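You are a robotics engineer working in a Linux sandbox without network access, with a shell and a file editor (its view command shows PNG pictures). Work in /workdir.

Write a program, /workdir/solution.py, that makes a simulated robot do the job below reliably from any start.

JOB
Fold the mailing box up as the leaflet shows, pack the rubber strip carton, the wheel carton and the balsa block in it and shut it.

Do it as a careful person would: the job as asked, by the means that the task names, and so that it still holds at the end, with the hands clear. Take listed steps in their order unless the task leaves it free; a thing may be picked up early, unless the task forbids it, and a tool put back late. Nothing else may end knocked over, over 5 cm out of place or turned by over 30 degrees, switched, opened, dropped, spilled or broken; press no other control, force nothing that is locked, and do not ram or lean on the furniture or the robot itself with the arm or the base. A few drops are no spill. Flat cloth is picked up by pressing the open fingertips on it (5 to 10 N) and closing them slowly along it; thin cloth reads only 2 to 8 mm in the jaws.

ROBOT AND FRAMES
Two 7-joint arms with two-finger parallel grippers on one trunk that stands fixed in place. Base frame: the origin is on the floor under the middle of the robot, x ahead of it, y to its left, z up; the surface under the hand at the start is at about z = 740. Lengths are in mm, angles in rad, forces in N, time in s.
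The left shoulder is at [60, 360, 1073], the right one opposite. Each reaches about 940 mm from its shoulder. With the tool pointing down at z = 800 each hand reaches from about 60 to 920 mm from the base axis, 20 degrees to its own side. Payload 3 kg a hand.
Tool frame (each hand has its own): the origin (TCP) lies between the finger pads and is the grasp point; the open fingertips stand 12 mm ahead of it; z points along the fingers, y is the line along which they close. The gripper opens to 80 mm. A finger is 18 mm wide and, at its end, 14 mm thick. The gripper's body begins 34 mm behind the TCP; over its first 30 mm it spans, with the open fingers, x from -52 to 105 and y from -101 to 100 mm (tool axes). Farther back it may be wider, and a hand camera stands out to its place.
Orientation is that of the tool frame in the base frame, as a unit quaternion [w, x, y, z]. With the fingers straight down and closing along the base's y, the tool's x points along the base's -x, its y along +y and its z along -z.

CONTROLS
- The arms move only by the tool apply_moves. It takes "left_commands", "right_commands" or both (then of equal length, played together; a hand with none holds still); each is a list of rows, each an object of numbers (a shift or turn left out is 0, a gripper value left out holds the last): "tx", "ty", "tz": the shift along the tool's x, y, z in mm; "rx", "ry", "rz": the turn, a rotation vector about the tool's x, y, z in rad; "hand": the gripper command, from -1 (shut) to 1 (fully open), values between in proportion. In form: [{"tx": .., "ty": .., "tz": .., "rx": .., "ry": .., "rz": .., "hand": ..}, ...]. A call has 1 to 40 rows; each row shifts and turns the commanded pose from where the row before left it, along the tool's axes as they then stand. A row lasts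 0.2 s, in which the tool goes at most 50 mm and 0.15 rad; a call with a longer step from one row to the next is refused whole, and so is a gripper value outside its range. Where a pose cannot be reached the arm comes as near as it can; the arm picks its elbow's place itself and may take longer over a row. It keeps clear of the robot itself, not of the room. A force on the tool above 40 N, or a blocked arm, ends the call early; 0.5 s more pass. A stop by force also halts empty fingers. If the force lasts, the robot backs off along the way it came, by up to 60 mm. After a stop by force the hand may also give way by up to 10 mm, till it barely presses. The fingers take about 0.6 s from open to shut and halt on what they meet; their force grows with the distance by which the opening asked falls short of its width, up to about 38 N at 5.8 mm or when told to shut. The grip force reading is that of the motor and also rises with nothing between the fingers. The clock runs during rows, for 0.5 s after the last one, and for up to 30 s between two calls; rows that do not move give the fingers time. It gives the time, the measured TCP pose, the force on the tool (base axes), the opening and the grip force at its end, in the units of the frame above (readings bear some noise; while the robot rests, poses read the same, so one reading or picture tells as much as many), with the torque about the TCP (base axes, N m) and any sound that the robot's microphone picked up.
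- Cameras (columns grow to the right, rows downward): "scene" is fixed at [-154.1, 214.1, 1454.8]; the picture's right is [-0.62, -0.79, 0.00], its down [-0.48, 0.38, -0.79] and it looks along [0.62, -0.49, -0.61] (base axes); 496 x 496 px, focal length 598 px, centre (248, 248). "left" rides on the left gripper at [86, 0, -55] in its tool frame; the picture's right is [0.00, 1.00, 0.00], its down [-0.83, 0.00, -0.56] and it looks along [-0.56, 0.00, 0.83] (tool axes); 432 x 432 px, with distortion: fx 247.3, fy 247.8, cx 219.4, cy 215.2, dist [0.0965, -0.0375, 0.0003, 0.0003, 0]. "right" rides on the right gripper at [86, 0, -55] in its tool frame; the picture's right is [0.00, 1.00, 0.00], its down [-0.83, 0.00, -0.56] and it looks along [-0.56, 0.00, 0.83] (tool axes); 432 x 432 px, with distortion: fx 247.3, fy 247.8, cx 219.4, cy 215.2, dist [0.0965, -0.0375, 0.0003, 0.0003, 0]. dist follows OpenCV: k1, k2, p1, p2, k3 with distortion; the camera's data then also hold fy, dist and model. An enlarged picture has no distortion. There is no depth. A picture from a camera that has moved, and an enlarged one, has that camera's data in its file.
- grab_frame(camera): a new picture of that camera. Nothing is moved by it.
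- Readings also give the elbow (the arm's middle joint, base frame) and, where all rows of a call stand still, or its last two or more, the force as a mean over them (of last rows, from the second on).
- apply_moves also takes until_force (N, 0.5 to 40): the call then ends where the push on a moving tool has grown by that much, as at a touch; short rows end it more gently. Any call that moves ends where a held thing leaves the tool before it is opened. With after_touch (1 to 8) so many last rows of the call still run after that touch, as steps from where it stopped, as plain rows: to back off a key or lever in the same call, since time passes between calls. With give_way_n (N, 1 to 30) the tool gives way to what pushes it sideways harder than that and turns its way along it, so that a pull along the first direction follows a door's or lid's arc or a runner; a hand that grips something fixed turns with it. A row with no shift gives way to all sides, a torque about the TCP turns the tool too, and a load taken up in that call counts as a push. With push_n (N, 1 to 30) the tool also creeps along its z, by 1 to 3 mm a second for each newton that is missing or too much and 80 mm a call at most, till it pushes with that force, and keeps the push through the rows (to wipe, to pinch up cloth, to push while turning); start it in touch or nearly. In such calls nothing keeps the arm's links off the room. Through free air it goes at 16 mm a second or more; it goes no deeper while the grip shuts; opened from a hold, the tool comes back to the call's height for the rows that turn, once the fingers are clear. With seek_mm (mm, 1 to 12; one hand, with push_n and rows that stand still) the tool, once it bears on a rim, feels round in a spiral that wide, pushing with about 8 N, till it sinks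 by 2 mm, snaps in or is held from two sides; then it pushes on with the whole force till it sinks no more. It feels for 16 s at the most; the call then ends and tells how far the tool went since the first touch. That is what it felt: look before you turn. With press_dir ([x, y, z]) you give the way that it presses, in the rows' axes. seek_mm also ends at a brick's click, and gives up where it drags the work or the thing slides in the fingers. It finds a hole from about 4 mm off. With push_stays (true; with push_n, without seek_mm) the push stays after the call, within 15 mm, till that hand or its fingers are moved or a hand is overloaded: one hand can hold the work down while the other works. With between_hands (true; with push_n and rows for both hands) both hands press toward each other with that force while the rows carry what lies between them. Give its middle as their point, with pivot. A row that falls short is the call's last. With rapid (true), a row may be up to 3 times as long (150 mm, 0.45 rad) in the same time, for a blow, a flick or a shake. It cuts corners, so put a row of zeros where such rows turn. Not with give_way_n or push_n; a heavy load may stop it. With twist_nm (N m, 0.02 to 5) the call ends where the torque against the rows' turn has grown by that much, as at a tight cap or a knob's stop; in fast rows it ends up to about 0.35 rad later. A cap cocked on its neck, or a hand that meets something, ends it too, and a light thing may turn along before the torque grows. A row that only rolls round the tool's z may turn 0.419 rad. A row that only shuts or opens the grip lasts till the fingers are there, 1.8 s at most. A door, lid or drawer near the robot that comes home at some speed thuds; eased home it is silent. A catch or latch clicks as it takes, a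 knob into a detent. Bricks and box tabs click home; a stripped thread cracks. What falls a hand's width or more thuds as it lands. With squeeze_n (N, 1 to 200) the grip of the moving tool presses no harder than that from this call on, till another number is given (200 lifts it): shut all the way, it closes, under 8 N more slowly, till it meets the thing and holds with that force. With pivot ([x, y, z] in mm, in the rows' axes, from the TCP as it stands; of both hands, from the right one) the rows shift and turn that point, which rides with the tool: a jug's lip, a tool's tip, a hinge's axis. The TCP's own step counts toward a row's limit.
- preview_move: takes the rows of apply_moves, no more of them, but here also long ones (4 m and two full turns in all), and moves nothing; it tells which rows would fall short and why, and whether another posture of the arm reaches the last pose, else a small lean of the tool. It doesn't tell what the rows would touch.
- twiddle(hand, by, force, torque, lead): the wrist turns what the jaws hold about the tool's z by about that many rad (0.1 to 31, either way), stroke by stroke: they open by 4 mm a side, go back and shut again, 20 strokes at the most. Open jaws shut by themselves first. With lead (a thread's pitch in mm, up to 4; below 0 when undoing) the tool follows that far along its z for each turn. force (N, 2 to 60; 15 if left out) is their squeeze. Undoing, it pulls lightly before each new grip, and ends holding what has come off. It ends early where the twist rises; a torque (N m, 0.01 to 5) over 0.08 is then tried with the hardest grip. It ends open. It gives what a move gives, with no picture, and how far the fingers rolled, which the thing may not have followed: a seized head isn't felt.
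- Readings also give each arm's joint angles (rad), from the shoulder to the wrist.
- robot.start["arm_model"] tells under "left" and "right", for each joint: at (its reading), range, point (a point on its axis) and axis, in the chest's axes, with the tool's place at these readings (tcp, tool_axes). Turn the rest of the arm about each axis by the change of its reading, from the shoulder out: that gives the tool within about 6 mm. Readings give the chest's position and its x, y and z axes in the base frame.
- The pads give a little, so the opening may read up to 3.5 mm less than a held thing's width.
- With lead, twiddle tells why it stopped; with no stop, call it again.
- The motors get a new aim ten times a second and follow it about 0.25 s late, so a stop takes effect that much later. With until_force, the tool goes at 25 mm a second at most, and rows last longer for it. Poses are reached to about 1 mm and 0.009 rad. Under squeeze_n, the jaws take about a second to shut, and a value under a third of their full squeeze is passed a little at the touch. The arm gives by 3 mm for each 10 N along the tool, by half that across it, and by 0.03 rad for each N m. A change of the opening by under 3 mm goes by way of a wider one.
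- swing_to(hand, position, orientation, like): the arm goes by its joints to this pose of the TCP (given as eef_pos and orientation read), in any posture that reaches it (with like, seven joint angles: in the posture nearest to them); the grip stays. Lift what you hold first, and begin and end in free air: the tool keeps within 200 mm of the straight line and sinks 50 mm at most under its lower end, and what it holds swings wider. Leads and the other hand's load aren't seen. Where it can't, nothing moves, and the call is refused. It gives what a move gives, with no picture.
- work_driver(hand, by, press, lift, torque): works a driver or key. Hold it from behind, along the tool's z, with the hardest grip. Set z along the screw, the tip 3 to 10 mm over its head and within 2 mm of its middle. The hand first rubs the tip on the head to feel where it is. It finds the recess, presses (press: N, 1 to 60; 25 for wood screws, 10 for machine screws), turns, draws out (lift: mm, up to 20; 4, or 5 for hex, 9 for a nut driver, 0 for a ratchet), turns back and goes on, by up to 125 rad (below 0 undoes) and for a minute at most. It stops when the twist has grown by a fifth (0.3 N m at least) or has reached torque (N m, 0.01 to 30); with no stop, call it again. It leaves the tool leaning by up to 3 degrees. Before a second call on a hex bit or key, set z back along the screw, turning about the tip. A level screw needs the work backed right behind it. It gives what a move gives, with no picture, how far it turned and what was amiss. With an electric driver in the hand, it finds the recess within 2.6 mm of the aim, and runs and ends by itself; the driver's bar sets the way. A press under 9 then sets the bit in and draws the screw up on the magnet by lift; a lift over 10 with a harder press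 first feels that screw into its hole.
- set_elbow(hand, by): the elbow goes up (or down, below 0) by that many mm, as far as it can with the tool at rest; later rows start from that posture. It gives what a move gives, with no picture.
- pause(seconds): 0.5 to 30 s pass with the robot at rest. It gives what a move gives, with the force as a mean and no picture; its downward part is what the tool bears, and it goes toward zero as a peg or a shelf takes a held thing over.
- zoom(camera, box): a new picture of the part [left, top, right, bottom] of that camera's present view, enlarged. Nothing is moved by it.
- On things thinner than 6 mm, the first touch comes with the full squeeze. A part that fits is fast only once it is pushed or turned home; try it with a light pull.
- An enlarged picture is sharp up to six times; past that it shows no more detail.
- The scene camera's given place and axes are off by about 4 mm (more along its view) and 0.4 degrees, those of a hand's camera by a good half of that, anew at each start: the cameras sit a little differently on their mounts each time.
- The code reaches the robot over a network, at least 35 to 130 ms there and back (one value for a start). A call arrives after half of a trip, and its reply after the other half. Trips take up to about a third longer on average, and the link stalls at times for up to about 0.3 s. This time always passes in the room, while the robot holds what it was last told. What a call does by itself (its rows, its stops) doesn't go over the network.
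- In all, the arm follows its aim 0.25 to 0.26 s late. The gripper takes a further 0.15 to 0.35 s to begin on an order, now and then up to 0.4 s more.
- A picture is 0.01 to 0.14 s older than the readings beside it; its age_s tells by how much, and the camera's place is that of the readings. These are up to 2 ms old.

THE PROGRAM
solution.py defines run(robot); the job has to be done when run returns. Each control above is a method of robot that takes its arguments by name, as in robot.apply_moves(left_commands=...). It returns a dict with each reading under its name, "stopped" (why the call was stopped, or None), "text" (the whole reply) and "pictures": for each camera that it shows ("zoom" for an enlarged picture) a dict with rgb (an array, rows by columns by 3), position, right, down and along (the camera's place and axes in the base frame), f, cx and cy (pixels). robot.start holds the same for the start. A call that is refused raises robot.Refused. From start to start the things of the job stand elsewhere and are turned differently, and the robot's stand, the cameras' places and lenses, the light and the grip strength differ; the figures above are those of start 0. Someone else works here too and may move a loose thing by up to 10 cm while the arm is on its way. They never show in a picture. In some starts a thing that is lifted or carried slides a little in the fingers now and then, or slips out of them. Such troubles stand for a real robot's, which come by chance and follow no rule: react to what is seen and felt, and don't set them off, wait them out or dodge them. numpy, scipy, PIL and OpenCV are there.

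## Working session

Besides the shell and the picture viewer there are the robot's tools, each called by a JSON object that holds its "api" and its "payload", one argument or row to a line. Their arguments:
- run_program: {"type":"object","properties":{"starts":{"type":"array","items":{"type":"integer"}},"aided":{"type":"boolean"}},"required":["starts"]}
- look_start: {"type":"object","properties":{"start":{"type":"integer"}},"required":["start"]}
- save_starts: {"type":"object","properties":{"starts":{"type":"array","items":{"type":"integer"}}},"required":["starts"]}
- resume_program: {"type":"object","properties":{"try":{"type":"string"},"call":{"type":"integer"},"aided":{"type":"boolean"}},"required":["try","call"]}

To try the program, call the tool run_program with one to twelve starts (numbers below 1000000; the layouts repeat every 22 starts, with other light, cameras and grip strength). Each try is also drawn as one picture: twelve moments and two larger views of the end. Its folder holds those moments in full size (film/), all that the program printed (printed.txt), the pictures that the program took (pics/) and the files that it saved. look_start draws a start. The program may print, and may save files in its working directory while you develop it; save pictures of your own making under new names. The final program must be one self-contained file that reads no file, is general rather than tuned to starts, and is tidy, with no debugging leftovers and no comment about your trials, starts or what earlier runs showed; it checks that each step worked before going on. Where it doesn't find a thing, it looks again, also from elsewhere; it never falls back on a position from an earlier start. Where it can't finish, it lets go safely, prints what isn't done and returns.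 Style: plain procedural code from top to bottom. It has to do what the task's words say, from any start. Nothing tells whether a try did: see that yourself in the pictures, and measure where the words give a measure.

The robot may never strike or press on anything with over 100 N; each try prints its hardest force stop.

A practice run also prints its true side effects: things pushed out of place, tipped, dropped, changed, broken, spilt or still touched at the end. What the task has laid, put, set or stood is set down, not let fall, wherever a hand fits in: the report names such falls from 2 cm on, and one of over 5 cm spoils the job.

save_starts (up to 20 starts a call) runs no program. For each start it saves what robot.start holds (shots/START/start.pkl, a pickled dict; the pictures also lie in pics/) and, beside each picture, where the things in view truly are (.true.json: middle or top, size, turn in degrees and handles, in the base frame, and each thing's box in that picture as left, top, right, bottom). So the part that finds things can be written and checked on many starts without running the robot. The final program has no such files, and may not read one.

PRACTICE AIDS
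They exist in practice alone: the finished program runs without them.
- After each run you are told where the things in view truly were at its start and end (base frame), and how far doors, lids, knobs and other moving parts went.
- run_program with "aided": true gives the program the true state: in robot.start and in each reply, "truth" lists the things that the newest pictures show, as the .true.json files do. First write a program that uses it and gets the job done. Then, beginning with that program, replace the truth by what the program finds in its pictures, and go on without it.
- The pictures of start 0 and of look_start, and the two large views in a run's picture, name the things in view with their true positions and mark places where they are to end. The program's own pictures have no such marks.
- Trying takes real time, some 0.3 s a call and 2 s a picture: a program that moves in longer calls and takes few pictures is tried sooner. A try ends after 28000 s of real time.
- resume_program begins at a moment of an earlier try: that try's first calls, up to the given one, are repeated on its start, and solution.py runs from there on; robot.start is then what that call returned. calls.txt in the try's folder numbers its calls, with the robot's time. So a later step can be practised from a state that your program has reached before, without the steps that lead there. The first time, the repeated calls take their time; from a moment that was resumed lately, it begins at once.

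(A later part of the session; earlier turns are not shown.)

```bash
cd /workdir/src; cat f_see.py g_find.py h_things.py
```

```text
# ---------------------------------------------------------------- pictures

def prepare(picture, hand, joints):
    """Adds what the searches need: colours relative to the table's wood, and the arms that may hide things."""
    rgb = cv2.GaussianBlur(picture["rgb"].astype(np.float32), (0, 0), 0.6)
    red, green, blue = np.moveaxis(np.log(rgb + 8), 2, 0)
    if (rgb[..., 1] > 250).mean() > 0.4:        # over-exposed: only blue still tells wood from card
        green = np.where((rgb[..., 1] > 248) & (rgb[..., 2] < 246), blue + 0.3, green)
    red = np.where(rgb[..., 0] > 248, np.maximum(red, green + 0.62 * (green - blue)), red)
    colours = np.dstack([red - blue, green - (red + blue) / 2, green])      # warmth, greenness, brightness
    woody = colours[(colours[..., 0] > 0.25) & (colours[..., 0] < 0.8) & (abs(colours[..., 1] - 0.05) < 0.1)]
    wood = vec(0.5, 0.06, 5.1)
    if len(woody) > 2000:
        paleness = woody[:, 1] + 0.1 * woody[:, 2]      # the floor is darker and redder than the table
        wood = np.median(woody[paleness > np.percentile(paleness, 55)], 0)
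    arms = [np.c_[balls_of(arm, joints[arm]), BALLS[:, 4] + 6][BALL_LINK < (6 if arm == hand else 8)] for arm in SIDE]
    return dict(picture, hand=hand, rgb=rgb, colours=(colours - wood).astype(np.float32), arms=np.vstack(arms),
                axes=np.column_stack([picture["right"], picture["down"], picture["along"]]))


def take_picture(hand):
    return prepare(call("grab_frame", camera=hand)["pictures"][hand], hand, {arm: joints_of(arm) for arm in SIDE})


def project(picture, points, mount=None):
    """Pixels of points in the base frame, allowing for how the camera sits on its mount."""
    mount = S["mounts"][picture["hand"]] if mount is None else mount
    rays = ((points - picture["position"]) @ picture["axes"] - mount[:3]) @ Rotation.from_rotvec(mount[3:], degrees=True).as_matrix()
    x, y = np.clip(np.moveaxis(rays[..., :2] / np.maximum(rays[..., 2:], 1), -1, 0), -1.2, 1.2)
    k1, k2, p1, p2, k3 = picture["dist"]
    r2 = x * x + y * y
    grown = 1 + r2 * (k1 + r2 * (k2 + r2 * k3))
    return np.stack([picture["cx"] + picture["f"] * (x * grown + 2 * p1 * x * y + p2 * (r2 + 2 * x * x)),
                     picture["cy"] + picture["fy"] * (y * grown + p1 * (r2 + 2 * y * y) + 2 * p2 * x * y)], -1)


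def in_view(picture, points):
    """Which points the picture shows above its own fingers and past the arms."""
    pixels = project(picture, points)
    shown = (pixels.min(-1) > 3) & (pixels[..., 0] < picture["rgb"].shape[1] - 4) & (pixels[..., 1] < picture["cy"] + 0.23 * picture["fy"])
    rays = points - picture["position"]
    length = np.linalg.norm(rays, axis=-1)
    for ball in picture["arms"]:
        centre = ball[:3] - picture["position"]
        along = rays @ centre / length
        shown &= (centre @ centre - along ** 2 > ball[3] ** 2) | (along < 0) | (along > length + ball[3])
    return shown


def sample(image, pixels):
    pixels = pixels.astype(np.float32)
    return cv2.remap(image, pixels[..., 0], pixels[..., 1], cv2.INTER_LINEAR, borderMode=cv2.BORDER_REPLICATE)


def grid_points(corner, shape, cell, height):
    x, y = np.meshgrid(corner[0] + cell * np.arange(shape[0]), corner[1] + cell * np.arange(shape[1]), indexing="ij")
    return np.dstack([x, y, np.full(shape, TABLE + height)])


def from_above(picture, points):
    """The picture's colours at a grid of points, and which of them it shows."""
    return sample(picture["colours"], project(picture, points)), in_view(picture, points)


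def is_card(colours):
    return (colours[..., 0] < -0.22) & (colours[..., 0] > -0.75) & (abs(colours[..., 1] + 0.06) < 0.09) & (colours[..., 2] > -0.35)


def is_wood(colours):
    return (abs(colours[..., 0]) < 0.17) & (abs(colours[..., 1]) < 0.04) & (abs(colours[..., 2] + 0.15) < 0.45)


def is_floor(colours):
    return colours @ [-0.1, 1, 0.04] < -0.02


def to_cells(points):
    """Map cells of points, as OpenCV draws them."""
    return np.round((points[..., 1::-1] - MAP_CORNER[::-1]) / CELL).astype(np.int32)


def draw_box(place):
    """The map cells under the box as it is folded now."""
    drawn = np.zeros(MAP_SHAPE, np.uint8)
    for name, (rotation, shift) in panel_frames(S["angles"]).items():
        corners = np.c_[PANELS[name][3], np.zeros(len(PANELS[name][3]))] @ rotation.T + shift
        cv2.fillPoly(drawn, [to_cells(to_base(corners, place))], 1)
    return drawn


def grown(mask, by):
    size = 2 * int(abs(by) / CELL) + 1
    return (cv2.dilate if by > 0 else cv2.erode)(mask.astype(np.uint8), cv2.getStructuringElement(cv2.MORPH_ELLIPSE, (size, size)))


# ---------------------------------------------------------------- finding the box

def search_box(pictures):
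    """The place at which the box's outline best matches the card seen from above."""
    points = grid_points(MAP_CORNER, MAP_SHAPE, CELL, CARD)
    votes, views = np.zeros(MAP_SHAPE), np.zeros(MAP_SHAPE)
    for picture in pictures:
        colours, shown = from_above(picture, points)
        votes += shown * (2.0 * is_card(colours) - 1)
        views += shown
    card = (votes / np.maximum(views, 1)).astype(np.float32)
    middle, best = MAP_CORNER + 100 * CELL, (-np.inf, None)
    for yaw in range(-180, 180, 4):
        drawn = draw_box((*middle, yaw))[:201, :201]
        ring = grown(drawn, 24) - grown(drawn, 4)
        match = cv2.filter2D(card, -1, (drawn / drawn.sum() - ring / ring.sum()).astype(np.float32), borderType=cv2.BORDER_CONSTANT)
        if match.max() > best[0]:
            best = match.max(), vec(*(MAP_CORNER + CELL * vec(*np.unravel_index(match.argmax(), MAP_SHAPE))), yaw)
    return best[1]


def along_edge(start, end, spacing=7.0):
    count = int(np.linalg.norm(end - start) / spacing)
    return start + (np.arange(count)[:, None] + 1) / (count + 1) * (end - start)


def top_edge(name, angles):
    """Points along the cut edge that is uppermost when a panel stands, and the direction of that edge."""
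    start, end = (vec(*corner, CARD / 2) for corner in PANELS[name][3][TOP_EDGE[name]:][:2])
    rotation, shift = panel_frames(angles)[name]
    return along_edge(start, end, np.linalg.norm(end - start) / 14) @ rotation.T + shift, rotation @ (end - start)


def box_edges():
    """Points on the box's sharp edges, each with the edge's direction and the way out of the card.

    A flat panel shows as a bright rim against the table. The cut edge of a standing one and the slots for
    the tabs show as dark lines, which have no way out.
    """
    rows = []
    flat = [name for name in PANELS if lies_flat(name)]
    for name in flat:
        corners = np.c_[PANELS[name][3], np.full(len(PANELS[name][3]), CARD)]
        for start, end in zip(corners, np.roll(corners, -1, 0)):
            out = np.cross(end - start, UP) / np.linalg.norm(end - start)
            out *= np.sign(out @ (start - corners.mean(0)))
            for point in along_edge(start, end):
                beside = [other for other in PANELS if inside(PANELS[other][3], point + 5 * out)]
                if not beside or all(other in EARS.values() and other not in flat and PANELS[other][0] != name for other in beside):
                    rows.append([point - 0.6 * out, end - start, out])
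    covered = [ear for (_, sy), ear in EARS.items() if S["angles"]["inner wall" if sy < 0 else "lid"]]
    for name in TOP_EDGE:
        if 60 < S["angles"][name] < 120 and name not in covered and (PANELS[name][0] != "lid" or "lid" in flat):
            points, direction = top_edge(name, S["angles"])
            rows += [[point, direction, np.zeros(3)] for point in points]
    if S["angles"]["inner wall"] > 60:
        rows += [[point, heading(0), heading(-90)] for point in along_edge(vec(-85, -80.5, 47.5), vec(85, -80.5, 47.5), 5)]
    else:
        rows += [[vec(sx * x, -72.8, 2), heading(0), np.zeros(3)] for sx in SIDES for x in range(39, 69, 4)]
    return np.array(rows)


def unhidden(picture, points):
    """Which points of the box's frame no standing panel or arm hides."""
    shown = in_view(picture, to_base(points))
    for name, (rotation, shift) in panel_frames(S["angles"]).items():
        if not lies_flat(name):
            eye, flat = (to_box(picture["position"]) - shift) @ rotation - CARD / 2 * UP, (points - shift) @ rotation - CARD / 2 * UP
            share = eye[2] / (eye[2] - flat[:, 2] + 1e-9)
            shown &= ~((share > 0) & (share < 0.97) & inside(PANELS[name][3], eye + share[:, None] * (flat - eye)))
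    return shown


def across_edge(picture, points, directions):
    """The pixels of edge points and the picture's direction across the edge at each."""
    pixels = project(picture, points)
    along = project(picture, points + directions / np.linalg.norm(directions, axis=-1, keepdims=True)) - pixels
    return pixels, along[:, ::-1] * [1, -1] / (np.linalg.norm(along, axis=1, keepdims=True) + 1e-9)


def brown_line(picture, pixels, across, offsets):
    """How much darker and browner than its neighbours the picture is at offsets across an edge."""
    spread = max(2.0, 0.018 * picture["f"] * 180 / (picture["position"][2] - TABLE))
    left, middle, right = (sample(picture["colours"], pixels[:, None] + (offsets + aside)[:, None] * across[:, None])
                           for aside in (-spread, 0, spread))
    darker = (0.6 * np.minimum(left, right) + 0.4 * np.maximum(left, right) - middle)[..., 2]
    browner = [1.5 * (middle - beside)[..., 0] for beside in (left, right)]
    return np.clip(darker, np.minimum(*browner), np.maximum(*browner))


def match_edges(picture, edges, reach):
    """Looks across each edge for where it truly is. Gives the points found, their pixels and directions across."""
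    edges = edges[unhidden(picture, edges[:, 0]) & unhidden(picture, edges[:, 0] + 5 * edges[:, 2])]
    if len(edges) == 0:
        return np.zeros((0, 3)), np.zeros((0, 2)), np.zeros((0, 2)), 0
    points = to_base(edges[:, 0])
    pixels, across = across_edge(picture, points, edges[:, 1] @ frame()[1].T)
    outward = ((project(picture, to_base(edges[:, 0] + edges[:, 2])) - pixels) * across).sum(1)
    across *= np.where(outward < 0, -1, 1)[:, None]
    offsets = np.arange(-reach, reach + 0.1, 0.25)
    within, beyond = (sample(picture["rgb"][..., 2], pixels[:, None] + (offsets + aside)[:, None] * across[:, None]) for aside in (-1, 1))
    rim = (within - beyond) / (within.max(1, keepdims=True) + 10)
    strength = np.where(edges[:, 2].any(1)[:, None], rim, brown_line(picture, pixels, across, offsets) / 2)
    found = strength.max(1) > 0.04
    best = offsets[(strength * (1 - 0.3 * (offsets / reach) ** 2)).argmax(1)]
    return edges[found, 0], (pixels + best[:, None] * across)[found], across[found], len(edges)


def fit_box(pictures, slack=10.0, calibrate=False):
    """Fits the box's place to the edges in pictures, and with calibrate the cameras' mounts too.

    The slack is how far off the place may be. Tells whether enough of the edges were found where they should be.
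    """
    edges, before = box_edges(), S["box"].copy()
    mount_slack = np.tile([1.25, 1.25, 1.25, 0.125, 0.125, 0.125], 2)

    def misses(values):
        mounts = dict(zip(SIDE, values[3:].reshape(2, 6))) if calibrate else S["mounts"]
        return np.concatenate([((project(picture, to_base(points, values[:3]), mounts[picture["hand"]]) - pixels) * across).sum(1)
                               for picture, (points, pixels, across, _) in zip(pictures, matches)])

    def weighted(values):
        return np.r_[misses(values) * weights, (values[:3] - before) * [1, 1, 2.5] / slack, values[3:] / mount_slack[:len(values) - 3]]

    values = np.r_[S["box"], S["mounts"]["left"], S["mounts"]["right"]] if calibrate else S["box"].copy()
    for reach in (12, 8, 5, 3, 2) if slack > 5 else (5, 3, 2):
        matches = [match_edges(picture, edges, reach) for picture in pictures]
        for _ in range(2):
            weights = 1 / np.sqrt(1 + (misses(values) / (0.35 * reach)) ** 2)
            values = least_squares(weighted, values, method="lm").x
        S["box"] = values[:3]
        if calibrate:
            S["mounts"] = dict(zip(SIDE, values[3:].reshape(2, 6)))
    close, looked_for = (abs(misses(values)) < 1.3).sum(), sum(match[3] for match in matches)
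    S["fit"] = int(close), looked_for
    if close >= max(4 * slack, 0.5 * looked_for):
        return True
    S["box"] = before
    return False


def standing_angle(picture, name):
    """The angle at which a panel's cut edge shows best, or 0 if the panel does not stand."""
    angles, scores = np.arange(-30 if name in EARS.values() else 35, 120, 1.0), []
    for angle in angles:
        points, direction = top_edge(name, dict(S["angles"], **{name: angle}))
        pixels, across = across_edge(picture, to_base(points), frame()[1] @ direction)
        darkness = brown_line(picture, pixels, across, np.zeros(1))[:, 0][in_view(picture, to_base(points))]
        scores.append(np.clip(darkness, -0.1, 0.6).mean() if len(darkness) >= 5 else -0.1)
    scores = np.convolve(scores, [0.25, 0.5, 0.25], "same")
    S["score"] = scores.max()
    return max(angles[scores.argmax()], 0.0) if scores.max() > 0.06 else 0.0



# ---------------------------------------------------------------- finding the things and the free table

def shares_of(pictures, points, tests):
    """For each colour test, its mean over the pictures that show a grid point. Nearer pictures count more."""
    sums, total = np.zeros((len(tests), *points.shape[:2])), np.zeros(points.shape[:2])
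    for picture in pictures:
        colours, shown = from_above(picture, points)
        weight = shown * (500 / np.linalg.norm(points - picture["position"], axis=-1)) ** 4
        sums += [weight * test(colours) for test in tests]
        total += weight
    return (sums / np.maximum(total, 1e-9)).astype(np.float32)


def own_colour(name, colours, cell):
    """How much each colour is like a carton's printed band, or like balsa."""
    warmth, greenness, brightness = np.moveaxis(colours, -1, 0)
    tint = greenness - 0.15 * warmth            # zero for the table, for white card and for any blend of them
    if name == "balsa block":                   # paler than the wood around it, which may lie in a hand's shadow
        pale, wood = brightness - greenness - warmth / 2, is_wood(colours).astype(np.float32)
        pale -= cv2.GaussianBlur(pale * wood, (0, 0), 40 / cell) / (cv2.GaussianBlur(wood, (0, 0), 40 / cell) + 0.05)
        return np.clip(pale / 0.16, 0, 1) * (warmth > -0.29) * (greenness > -0.035) * (tint < 0.08)
    return np.clip(tint / (0.1 if name == "rubber strip carton" else -0.1) - 0.2, 0, 1) * (warmth > -0.55)


def search_thing(name, pictures, middle, reach, cell):
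    """The place (x, y, yaw) at which a thing's top face shows best, or None if nothing looks like it."""
    length, width, height = THINGS[name][0]
    corner = middle[:2] - reach
    points = grid_points(corner, [int(2 * reach / cell)] * 2, cell, height)
    own, card, wood = shares_of(pictures, points, [lambda colours: own_colour(name, colours, cell), is_card, is_wood])
    in_box = inside(PANELS["bottom"][3], to_box(points) / 1.05)
    card = np.maximum(card, in_box * (1 - own) * (1 - wood))        # the bottom lies in the walls' shade
    if name != "balsa block":                   # a wide patch of the colour belongs to something else
        own *= 1 - grown(grown(own > 0.5, -32 * CELL / cell), 44 * CELL / cell)
    else:                                       # any wood in the box is the block; its dark sides count with the table
        own = np.where(in_box, wood, own)
        wood = cv2.morphologyEx(wood, cv2.MORPH_CLOSE, np.ones([2 * int(11 / cell) + 1] * 2))
    ground = np.maximum(wood, card * map_at(grown(draw_box(S["box"]), 20), points))
    offsets = np.dstack(np.meshgrid(*[cell * np.arange(-int(56 / cell), int(56 / cell) + 1)] * 2, indexing="ij"))
    best = 0, None
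    for yaw in np.arange(0, 180 if name == "balsa block" else 360, 2 * cell):
        x, y = np.moveaxis(offsets @ turn(UP, yaw)[:2, :2], -1, 0)
        past_end, past_side = abs(x) - length / 2, abs(y) - width / 2
        face = np.clip(0.5 - np.maximum(past_end, past_side) / cell, 0, 1)
        ends, sides = ((one > 1) & (one < 10) & (other < 0) for one, other in ((past_end, past_side), (past_side, past_end)))
        if name == "balsa block":
            around, parts = np.maximum(ground - own, 0), [(own, face), (own, face)]
        else:
            band, margin = (face * np.clip(0.5 + (sign * y - width / 4) / cell, 0, 1) for sign in (1, -1))
            around, parts = np.maximum(ground, 0.6 * own), [(own, band), (card, margin), (np.maximum(card, own), face)]
            parts.append((np.minimum(0.6 + own, 1.15), (abs(y) < 7) & (abs(x) < length / 3)))       # the lettering
        parts += [(np.sqrt(around), strip & (axis * sign > 0)) for strip, axis in ((ends, x), (sides, y)) for sign in (1, -1)]
        match = np.prod([cv2.filter2D(image, -1, (part / part.sum()).astype(np.float32), borderType=cv2.BORDER_CONSTANT)
                         for image, part in parts], 0)
        if match.max() > best[0]:
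            best = match.max(), vec(*corner + cell * vec(*np.unravel_index(match.argmax(), match.shape)), yaw)
    S["score"] = best[0]
    return best[1] if best[0] > 0.13 else None


def draw_thing(name, place):
    drawn = np.zeros(MAP_SHAPE, np.uint8)
    corners = vec((1, 1, 0), (1, -1, 0), (-1, -1, 0), (-1, 1, 0)) * THINGS[name][0] / 2
    return cv2.fillPoly(drawn, [to_cells(to_base(corners, place))], 1)


def distance_from(mask):
    return CELL * cv2.distanceTransform(1 - mask.astype(np.uint8), cv2.DIST_L2, 5)


def map_table(pictures):
    """Maps where the table is bare, where other things lie on it and where the tall leaflets stand."""
    points = grid_points(MAP_CORNER, MAP_SHAPE, CELL, 0)
    wood, card, floor, seen = shares_of(pictures, points, [is_wood, is_card, is_floor, lambda colours: 1])
    ours = grown(draw_box(S["box"]), 8)
    for name, place in S["things"].items():
        ours |= grown(draw_thing(name, place), 16)
    tabletop = np.where(ours, 0, wood * (1 - floor) - floor)
    best = -np.inf, None
    for azimuth in range(-60, 61):                  # the front edge is the line that best parts table from floor
        ahead = np.clip(points @ heading(azimuth) / CELL, 0, 200).astype(int)
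        step = np.correlate(np.bincount(ahead.ravel(), tabletop.ravel()), [-1] * 5 + [1] * 5)[25:120]
        if step.max() > best[0]:
            best = step.max(), ahead >= step.argmax() + 30
    behind_edge = grown(best[1], -8) > 0
    bare = grown(grown((wood > 0.25) | (ours > 0), 8), -8) > 0
    tall = grown(grown(grown((card > 0.5) & (ours == 0), 12), -56), 52) & ~bare
    tall |= grown(tall, 200) & (seen < 0.5)
    strewn = grown(grown(~bare & behind_edge, -8), 8)
    S["table"] = distance_from(1 - grown(grown(bare & best[1] & (grown(floor * (1 - ours) > 0.6, -4) == 0), -24), 24))
    S["clutter"] = [(42, distance_from(strewn)), (110, distance_from(grown(strewn, -64))), (275, distance_from(tall))]
```

```bash
cd /workdir/src; cat i_look.py j_carry.py k_fold.py
```

```text
# ---------------------------------------------------------------- looking

BASE = (0, 0, 0)            # the place whose frame has the base's axes


def view_option(point, camera, height, place=None, **more):
    """The pose in which a hand's camera looks down from a height above a point."""
    rotation = tool(camera, 21, camera + 180)
    return dict(more, rotation=rotation, point=point, poses=[tips_at(vec(*point, height) - rotation @ vec(86, 0, -55 - TIP), rotation, place)])


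def look_from(point, height, place=None, cameras=(90, -90, 0, 180), **more):
    """A picture from above a point, or from as near to it as an arm comes."""
    for aside in (0, 70, 140, 220, 300):
        chosen = choose([view_option(point + aside * heading(azimuth)[:2], camera, height, place, **more)
                         for camera in cameras for azimuth in (range(0, 360, 60) if aside else [0])])
        if chosen:
            break
    go(chosen)
    return take_picture(chosen[0]["hand"])


def look_over_table(ahead):
    """Two pictures from high up that together show the table."""
    go(choose([view_option((ahead, 230), 90, 560, BASE, hand="left")], [view_option((ahead, -270), -90, 560, BASE, hand="right")]))
    return [take_picture(hand) for hand in SIDE]


def find_thing(name, pictures):
    """Finds a thing in the pictures, or else in new ones from other places, which join them."""
    for point in ((450, -450), (700, -250), (700, 50), (450, -100), (450, 300), None):
        place = search_thing(name, pictures, vec(640, -120), 600, CELL)
        if place is not None:
            S["things"][name] = place
            return
        if point is None:
            raise RuntimeError(f"the {name} is not to be seen")
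        pictures.append(look_from(point, 440, BASE))


def survey():
    """Finds the flat blank and the things, calibrates the hand cameras on the blank and maps the table."""
    for hand in SIDE:
        lift(hand, 340)
    pictures = look_over_table(560 - 50 * (S["failures"] % 3))
    S["box"] = search_box(pictures)
    pictures += [look_from(vec(0, 90), 440, cameras=[90], hand="left"), look_from(vec(0, 210), 440, cameras=[0, 180], hand="left"),
                 look_from(vec(0, -70), 440, cameras=[-90], hand="right"), look_from(vec(0, -230), 440, cameras=[0, 180], hand="right")]
    S["box"] = search_box(pictures[2:])
    if not fit_box(pictures[2:], calibrate=True):
        S["box"] = None
        raise RuntimeError("the box is not to be seen")
    for name in THINGS:
        find_thing(name, pictures)
    pictures.append(look_from(np.mean(list(S["things"].values()), 0)[:2], 500, BASE))
    for name in THINGS:
        find_thing(name, pictures)
    map_table(pictures)


def shows_all_of(picture, place):
    return in_view(picture, to_base([50 * heading(azimuth) + 27 * UP for azimuth in range(0, 360, 45)], place)).all()


def find_box():
    """Finds the box again from above, and the things that lie around it. Gives the picture."""
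    pictures = [look_from(vec(0, 0 if S["angles"]["lid"] else 120 if S["packed"] else 45), 420)]
    if not fit_box(pictures):
        before = S["box"]
        pictures.append(look_from(vec(0, 0 if S["packed"] else 150), 500))
        S["box"] = search_box(pictures)
        if np.linalg.norm((S["box"] - before) * [1, 1, 3]) > 220 or not fit_box(pictures):
            S["box"] = before
            raise RuntimeError("the box is not to be seen")
    for name, place in S["things"].items():
        seen = search_thing(name, pictures, place, 170, CELL) if shows_all_of(pictures[0], place) else None
        if seen is not None and shows_all_of(pictures[0], seen):
            S["things"][name] = seen
    return pictures[0]


def glance(options):
    """Checks the box's place from where the hands hover. In a repeated step the box has just been found from above."""
    if not fit_box([take_picture(option["hand"]) for option in options if "rotation" in option], slack=1.0) and not S["failures"]:
        raise RuntimeError("the box is not where it was")


# ---------------------------------------------------------------- holding and shifting the box

def press_options(points, cameras=(90, -90), width=20, lean=0, toward=0, cost=0):
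    """Ways to hold the box down with the fingertips."""
    options = []
    for x, y in points:
        for camera in cameras:
            rotation = tool(camera, lean, toward)
            point = vec(x, y, CARD + half_width(rotation, UP))
            if map_at(S["table"], to_base(point)) > 20:
                touch = tips_at(point, rotation)
                options.append(dict(poses=[raised(touch, HOVER - point[2]), touch], point=point, rotation=rotation, width=width, cost=cost))
    return options


def press(hand, touch, width, force):
    """Sets the fingertips, a width apart, on a surface and bears down on it."""
    move(hand, [raised(touch, 55), raised(touch, 14), raised(touch, 4)], grip=width)
    move(hand, [(2 * S["aim"][hand][0] - pose_of(hand)[0] - 6 * UP, touch[1])], step=1.3)
    bear_down(hand, force)


def pinch_option(sx, y, rotation, **more):
    point = vec(96.5 * sx, y, 23)
    grasp = tips_at(point, rotation)
    return dict(more, poses=[raised(grasp, HOVER - 23), grasp], point=point, rotation=rotation, sx=sx)


def pinch(option):
    """Takes a side wall between the fingers. The wall comes upright, and the box shifts to suit."""
    hand, grasp = option["hand"], tips_at(option["point"], option["rotation"])
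    move(hand, [raised(grasp, 50)], grip=30 if S["packed"] else 44)
    move(hand, [grasp], step=25)
    set_grip(hand, 0)
    if not 1.2 < width_of(hand) < 6:
        raise RuntimeError("the side wall is not between the fingers")


def taken_cells(names):
    """The map cells under the named things and under all that is no part of the job."""
    return np.any([draw_thing(name, S["things"][name]) for name in names] + [S["clutter"][0][1] == 0], 0)


def best_places(places, costs, now):
    """The cheapest places that differ well from each other and from the present one."""
    best = [now]
    for place in places[np.argsort(costs)]:
        if len(best) < 16 and all(np.linalg.norm((place - other) * [1, 1, 2]) > 40 for other in best):
            best.append(place)
    return best[1:]


def places_for_box():
    """Places to which the box can slide without touching anything, the handiest for the arms first."""
    rim = np.vstack(cv2.findContours(draw_box(S["box"]), cv2.RETR_LIST, cv2.CHAIN_APPROX_NONE)[0])[::3, 0, ::-1]
    rim = to_box(np.c_[MAP_CORNER + CELL * rim, np.zeros(len(rim))])
    free = distance_from(taken_cells(S["things"]))

    def spread(points, places):
        c, s = cos(places[:, 2:]), sin(places[:, 2:])
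        return places[:, None, :2] + np.dstack([c * points[:, 0] - s * points[:, 1], s * points[:, 0] + c * points[:, 1]])

    places = np.stack(np.meshgrid(np.arange(360, 680, 15.0), np.arange(-330, 300, 15.0), np.arange(-30, 91, 10.0)), -1).reshape(-1, 3)
    borne = vec((-90, -80), (90, -80), (-90, 80), (90, 80), (0, 200 if S["packed"] else -120))
    places = places[map_at(S["table"], spread(borne, places)).min(1) > 12]
    least = np.minimum(map_at(free, spread(rim, S["box"][None])) - 3, 12)
    for share in np.linspace(1, 0.1, 10):
        places = places[(map_at(free, spread(rim, S["box"] + share * (places - S["box"]))) >= least).all(1)]
    middle = spread(vec((0, 110 if S["packed"] else -30)), places)[:, 0]
    cost = (((middle - [500, 0]) / [70, 150]) ** 2).sum(1) + (places[:, 2] / 30) ** 2 + (((places - S["box"]) / [300, 300, 90]) ** 2).sum(1)
    cost += (np.maximum(40 - map_at(free, spread(rim, places)).min(1), 0) / 18) ** 2
    cost += (np.maximum(300 - map_at(S["clutter"][-1][1], places), 0) / 30) ** 2
    cost += (np.maximum(210 - spread(rim, places)[..., 0].min(1), 0) / 20) ** 2
    return best_places(places, cost, S["box"])


def carry_options(place):
    options = []
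    for sx in (sx for sx in SIDES if S["angles"][SIDES[sx]] > 60):
        for camera in (90, -90):
            option = pinch_option(sx, 28, tool(camera), spare=list(PANELS))
            option["poses"] += [tips_at(option["point"], option["rotation"], S["box"] + share * (place - S["box"])) for share in (0.5, 1)]
            options.append(option)
    return options


def carry(chosen, place):
    """Slides the box to a place by a side wall."""
    go(chosen)
    glance(chosen)
    work, start = chosen[0], S["box"]
    pinch(work)
    move(work["hand"], [tips_at(work["point"], work["rotation"], start + share * (place - start)) for share in np.linspace(0.1, 1, 10)], step=20)
    S["box"] = place.copy()
    set_grip(work["hand"], 30)
    lift(work["hand"])
    find_box()


def get_ready(options_for, *arguments):
    """Brings the hands over a step's start. Where no postures reach, the box is first shifted to where some do."""
    chosen, here = choose(*options_for(*arguments)), S["box"]
    for place in places_for_box() if chosen is None else []:
        way = choose(carry_options(place))
        S["box"] = place
        suits = way and choose(*options_for(*arguments))
        S["box"] = here
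        if suits:
            carry(way, place)
            chosen = choose(*options_for(*arguments))
            break
    go(chosen)
    return chosen


# ---------------------------------------------------------------- folding the sides, ears, wings and flap

def length_of(name):
    """From a panel's crease to its far edge."""
    _, crease, outward, outline = PANELS[name]
    return ((np.array(outline) - crease) @ heading(outward)[:2]).max()


def edge_pose(name, work, out, height):
    """Shut fingertips at a height, their face at a distance outward of a panel's crease."""
    _, crease, outward, _ = PANELS[name]
    way = heading(outward)
    point = vec(*crease, height) + work["at"] * abs(heading(outward + 90)) + (out + half_width(work["rotation"], way)) * way
    return tips_at(point, work["rotation"])


def pushing_pose(name, work, angle):
    """Where the fingers stand when they have pushed a panel round to an angle."""
    if name in EARS.values():
        sx, sy = next(key for key in EARS if EARS[key] == name)
        side = min(S["angles"][SIDES[sx]], 84) - np.interp(angle, [0, 60, 110, 150], [0, 8, 8, 0])
        rotation, shift = panel_frames({**S["angles"], name: angle, SIDES[sx]: side})[name]     # drawn upward, its corner clears the bottom
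        fingers = work["rotation"]
        away = -panel_frames({**S["angles"], name: max(angle, 20)})[name][0][:, 2] * [1, 1, 0]
        corner = sum(half * fingers[:, k] * np.clip(3 * fingers[:, k] @ away, -1, 1) for k, half in ((0, 9), (1, 13.3)))
        return tips_at(rotation @ vec(120 * sx, 113 * sy - 2, 0) + shift + corner * [1, 1, 0], fingers)
    length = length_of(name)
    if angle > 90:
        return edge_pose(name, work, (length - 11) * cos(angle) - 0.5 * sin(angle), 1.5 + (length - 11) * sin(angle) + 0.5 * cos(angle))
    return edge_pose(name, work, length * cos(angle) + 1.5 * sin(angle) - np.interp(angle, [40, 60, 90], [6, 3, 2]),
                     max(length * sin(angle) - np.interp(angle, [40, 60, 90], [7, 10, 11]), 2))


def fold_options(name):
    """The ways to push a panel round with one hand while the other holds the box down."""
    (x, y), outward = PANELS[name][1:3]
    if name in EARS.values():
        works = [dict(rotation=tool(camera, lean, camera + 180), cost=1.5 * lean) for camera in (90, -90, 0, 180) for lean in (0, 20)]
        holds = (press_options([(0, -0.8 * y)]) + press_options([(0, 148 if y < 0 else -105)], cost=5)
                 + press_options([(0, 245)], cost=20))
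    elif name in SIDES.values():
        works = [dict(at=at, rotation=tool(camera), cost=15 * (camera % 180 == 0)) for at in (-62, 62) for camera in (90, -90, outward + 180)]
        holds = press_options([(-x / 8, -52), (-x / 8, 52)], width=44) + press_options([(-0.6 * x, -58), (-0.6 * x, 58)], cost=25)
    elif name in WINGS.values():
        works = [dict(at=181, rotation=tool(-90)), dict(at=243, rotation=tool(90))]
        holds = (press_options([(-x / 4, 245)], [90], lean=25, toward=90) + press_options([(-0.53 * x, 255)], [90], cost=10)
                 + press_options([(-0.53 * x, 168)], [-90], cost=10) + press_options([(-0.53 * x, 152)], [-90], cost=30))
    else:
        works = [dict(at=at, rotation=tool(camera)) for at in (-58, 58) for camera in (90, 90 - 90 * np.sign(at))]
        holds = sum((press_options([(at, 185)], [90 - 90 * np.sign(at)]) + press_options([(at, 163)], [-90], cost=25) for at in (-49, 49)), [])
    for work in works:
        first = pushing_pose(name, work, -40) if name in EARS.values() else edge_pose(name, work, length_of(name) + 13, 1)
        hover = raised(first, TABLE + HOVER + TIP - first[0][2])
        work.update(poses=[hover, first] + [pushing_pose(name, work, angle) for angle in (50, 90, 125, 160)], spare=[name])
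    return works, holds


def feel_edge(name, work, length):
    """Slides the fingertips in just above the table till they bear on a panel's edge.

    Gives the edge's distance from the crease and the fingertips' height, or None if no edge lies there.
    """
    hand, way = work["hand"], heading(PANELS[name][2])
    above = max(tips_of(hand)[2], 4)
    move(hand, [edge_pose(name, work, length + 13, height) for height in (above, min(above, 14), 4)], grip=0)
    move(hand, [edge_pose(name, work, length + 9, 2.5)], step=3)
    height = 0.8 - 0.7 * (tips_of(hand)[2] - 2.5)
    for out in np.arange(length + 3, length - 18, -4):
        move(hand, [edge_pose(name, work, out, height)], step=2.5)
        if force_on(hand) @ way > 3.5 + max(force_on(hand)[2] - 1, 0):
            found = out + (pose_of(hand)[0] - S["aim"][hand][0]) @ frame()[1] @ way
            return np.clip(found, length - 9, length + 3), height
        height += 0.6 * (0.8 - tips_of(hand)[2])
    return None


def raise_edge(name, work):
    """Lifts a panel by its edge, if it lies flat, so that it stays up far enough for the fingers to get behind it."""
    hand, way = work["hand"], heading(PANELS[name][2])
    for bite in (6.5, 8, 8):
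        felt = feel_edge(name, work, length_of(name))
        if felt is None:
            return
        length, height = felt
        arc = [edge_pose(name, work, (length - bite) * cos(angle), (length - bite + 3) * sin(angle) + height)
               for angle in (0, 3, 7, 13, 20, 27, 34, 42)]
        move(hand, arc[:6], step=5)
        if force_on(hand) @ way > 2.5:
            move(hand, arc[6:] + [edge_pose(name, work, length + 4, length / 2)], step=9)
            felt = feel_edge(name, work, length_of(name))
            if felt is not None:                # the push has shifted the box a little
                S["box"] = S["box"] + [*(frame()[1] @ way * min(felt[0] + 1 - length_of(name), 0))[:2], 0]
            return
        move(hand, [edge_pose(name, work, length + 13, length / 2)], step=12)
    raise RuntimeError(f"the {name} slips off the fingers")


def stand_up(name, over, least):
    """Folds a panel well past upright, so that it springs back to no less than the least angle."""
    chosen = work, hold = get_ready(fold_options, name)
    hand, begin = work["hand"], -40 if name in EARS.values() else 14
    glance(chosen)
    press(hold["hand"], tips_at(hold["point"], hold["rotation"]), hold["width"], 19)
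    if name in EARS.values():
        move(hand, [raised(pushing_pose(name, work, begin), 50), pushing_pose(name, work, begin)], grip=0)
    else:
        raise_edge(name, work)
    if S["angles"][name] > 45:                  # it was folded before, but not far enough
        over = min(over + 4 * S["failures"], 154 if name in SIDES.values() else 176)
    move(hand, [pushing_pose(name, work, angle) for angle in np.r_[begin:50:7, 50:over - 6:13]], step=12)
    move(hand, [pushing_pose(name, work, over)], step=3)
    call("pause", seconds=10)
    move(hand, [pushing_pose(name, work, angle) for angle in np.linspace(over, 0.66 * over - 35, 5)[1:]], step=20)
    S["angles"][name] = 45.0
    lift_both(hand)
    S["angles"][name] = standing_angle(find_box(), name)
    if S["angles"][name] < least:
        raise RuntimeError(f"the {name} does not stay up")


# ---------------------------------------------------------------- rolling the front wall

def roll_point(front, top, inner, along):
    """A point along the inner wall, outward of the front crease and up, with the three creases at these angles."""
    angles = np.cumsum([front, top, inner])
    return vec(45, 6.7, along) @ np.c_[cos(angles), sin(angles)] + [0, 1.5]


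def jaw_pose(work, out, height, width=0, lean=0, tilt=0):
    """Jaws that close across the front wall, the inner finger's far face at a distance outward of the front crease.

    The hand leans across the wall, and tilts along it, away from its camera.
    """
    rotation = turn(heading(0), lean) @ work["rotation"] @ turn((0, 1, 0), tilt)
    return tips_at(vec(work["at"], -79 - out, height) - (width / 2 + 13.3) * turn(heading(0), lean)[:, 1], rotation)


def side_pose(work, out, height):
    """Shut fingertips outward of the side that the other hand does not hold."""
    return tips_at(vec(-work["pair"] * (107 + out), -50, height), work["rotation"])


def roll_options():
    works = [dict(at=at, pair=sx, rotation=tool(camera), cost=abs(at) / 2, spare=["front wall", "wall top", "inner wall", SIDES[-sx]])
             for at in (-25, -5, 5, 25) for sx in SIDES for camera in (0, 180)]
    for work in works:
        work["poses"] = [jaw_pose(work, 109, HOVER), side_pose(work, 26, 35), jaw_pose(work, 109, 1), jaw_pose(work, 0, 85, 44),
                         jaw_pose(work, -40, 6, 28), jaw_pose(work, -22, 9, 10, tilt=15)]
    return works, [pinch_option(sx, 50, tool(90, 15, 90), pair=sx, spare=[SIDES[sx]]) for sx in SIDES]


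def raise_front_wall(work):
    """Lifts the front wall by its edge and lets it settle, then gets behind it and opens the jaws under its edge."""
    hand = work["hand"]
    shapes = (0, 0, 0), (2, 1, 1), (5, 2, 1), (9, 3, 2), (16, 5, 4), (28, 9, 7), (42, 13, 10), (54, 16, 12)
    bites = vec((4.5, 0), (4.5, 0), (4.5, 0), (4, 0.5), (3.5, 2), (3, 4), (2.5, 5.5), (2.5, 6.5))
    for harder in (0, 1, 2, 2.5):
        felt = feel_edge("front wall", work, 95.5)
        length, height = felt or (95.5, 2.0)
        edge = np.array([roll_point(*shape, max(length, 92) - 51.7) for shape in shapes])
        if felt:
            move(hand, [jaw_pose(work, *point) for point in edge - bites + [-harder, height - 1.8]], step=9, rest=3)
            slipped = force_on(hand)[1] > -1.0
            move(hand, [jaw_pose(work, *point) for point in (edge[6] - [0, 7], edge[5] - [0, 7], (length + 3, edge[4, 1]), (length + 3, 16))], step=20)
            if slipped:
                continue
        move(hand, [jaw_pose(work, *point) for point in edge[4:] - [2, 11]], step=14)
        move(hand, [S["aim"][hand]], grip=44, rest=6)
        if np.linalg.norm(force_on(hand)) > 2.2:
            return
    raise RuntimeError("the front wall slips off the fingers")


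def lock_inner_wall(work):
    """Folds the inner wall down between the jaws and presses its tabs home with the palm. Tells whether they clicked."""
    hand, clicks = work["hand"], S["clicks"]
    move(hand, [jaw_pose(work, out, up, 44) for out, up in ((-39, 27), (-40, 18), (-40, 6))], step=6)
    for _ in range(3):
        for height in (6, 8, 10, 12):           # a slight pull upward eases the tabs along the bottom
            move(hand, [jaw_pose(work, -16.3, height)], step=2, grip=0, rest=4, squeeze_n=200)
            if width_of(hand) < 9.8:
                break
        move(hand, [jaw_pose(work, -16.3, 7, tilt=15)], step=2, squeeze_n=12)
        for height in np.arange(5, -7, -2):
            if force_on(hand)[2] < 22 and S["clicks"] < clicks + 2:
                move(hand, [jaw_pose(work, -16.3, height, tilt=15)], step=1.5)
        if S["clicks"] > clicks:
            break
    set_grip(hand, 26, squeeze_n=200)
    return S["clicks"] > clicks


def roll_front_wall():
    """Brings the front wall up, rolls its top and the inner wall over the ears and presses the tabs home."""
    if S["angles"]["inner wall"] > 90:
        return
    chosen = work, hold = get_ready(roll_options)
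    hand = work["hand"]
    glance(chosen)
    pinch(hold)
    bear_down(hold["hand"], 20)
    if not gets_through(hand, work["poses"][1:]):
        raise RuntimeError("the arms would be in each other's way")
    move(hand, [side_pose(work, 26, 85), side_pose(work, 26, 35)], grip=0)      # a side that sags lifts its ear into the roll
    move(hand, [side_pose(work, 0, 35)], step=6, rest=5)
    move(hand, [side_pose(work, 16, 40), side_pose(work, 16, 85), jaw_pose(work, 109, 85)])
    if S["angles"]["inner wall"]:               # it was rolled before and has sprung half open
        move(hand, [jaw_pose(work, -8, 24, 70)], grip=70)
        move(hand, [jaw_pose(work, face - 83.3, up, 70) for face, up in ((50, 26), (40, 32), (28, 37), (14, 41), (1.5, 43))], step=6)
        move(hand, [jaw_pose(work, -56, 43, 44)], step=3, grip=44)
    else:
        raise_front_wall(work)
        S["angles"].update({"front wall": 52.0, "wall top": 55.0, "inner wall": 34.0})
        shapes = (77, 20, 10, 34), (81, 35, 13, 33), (83, 52, 16, 32), (85, 66, 22, 32), (86, 76, 30, 32)
        move(hand, [jaw_pose(work, *roll_point(*shape), 44, lean) for shape, lean in zip(shapes, (4, 4, 0, 0, -4))], step=8)
        move(hand, [jaw_pose(work, -36, 38, 44)], step=6)
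    if not lock_inner_wall(work):
        raise RuntimeError("the tabs did not click home")
    S["angles"].update({"front wall": 89.0, "wall top": 87.0, "inner wall": 94.0})
    S["angles"].update(dict.fromkeys([*SIDES.values(), EARS[-1, -1], EARS[1, -1]], 89.0))
    set_grip(hold["hand"], 30)
    lift_both(hand)
```

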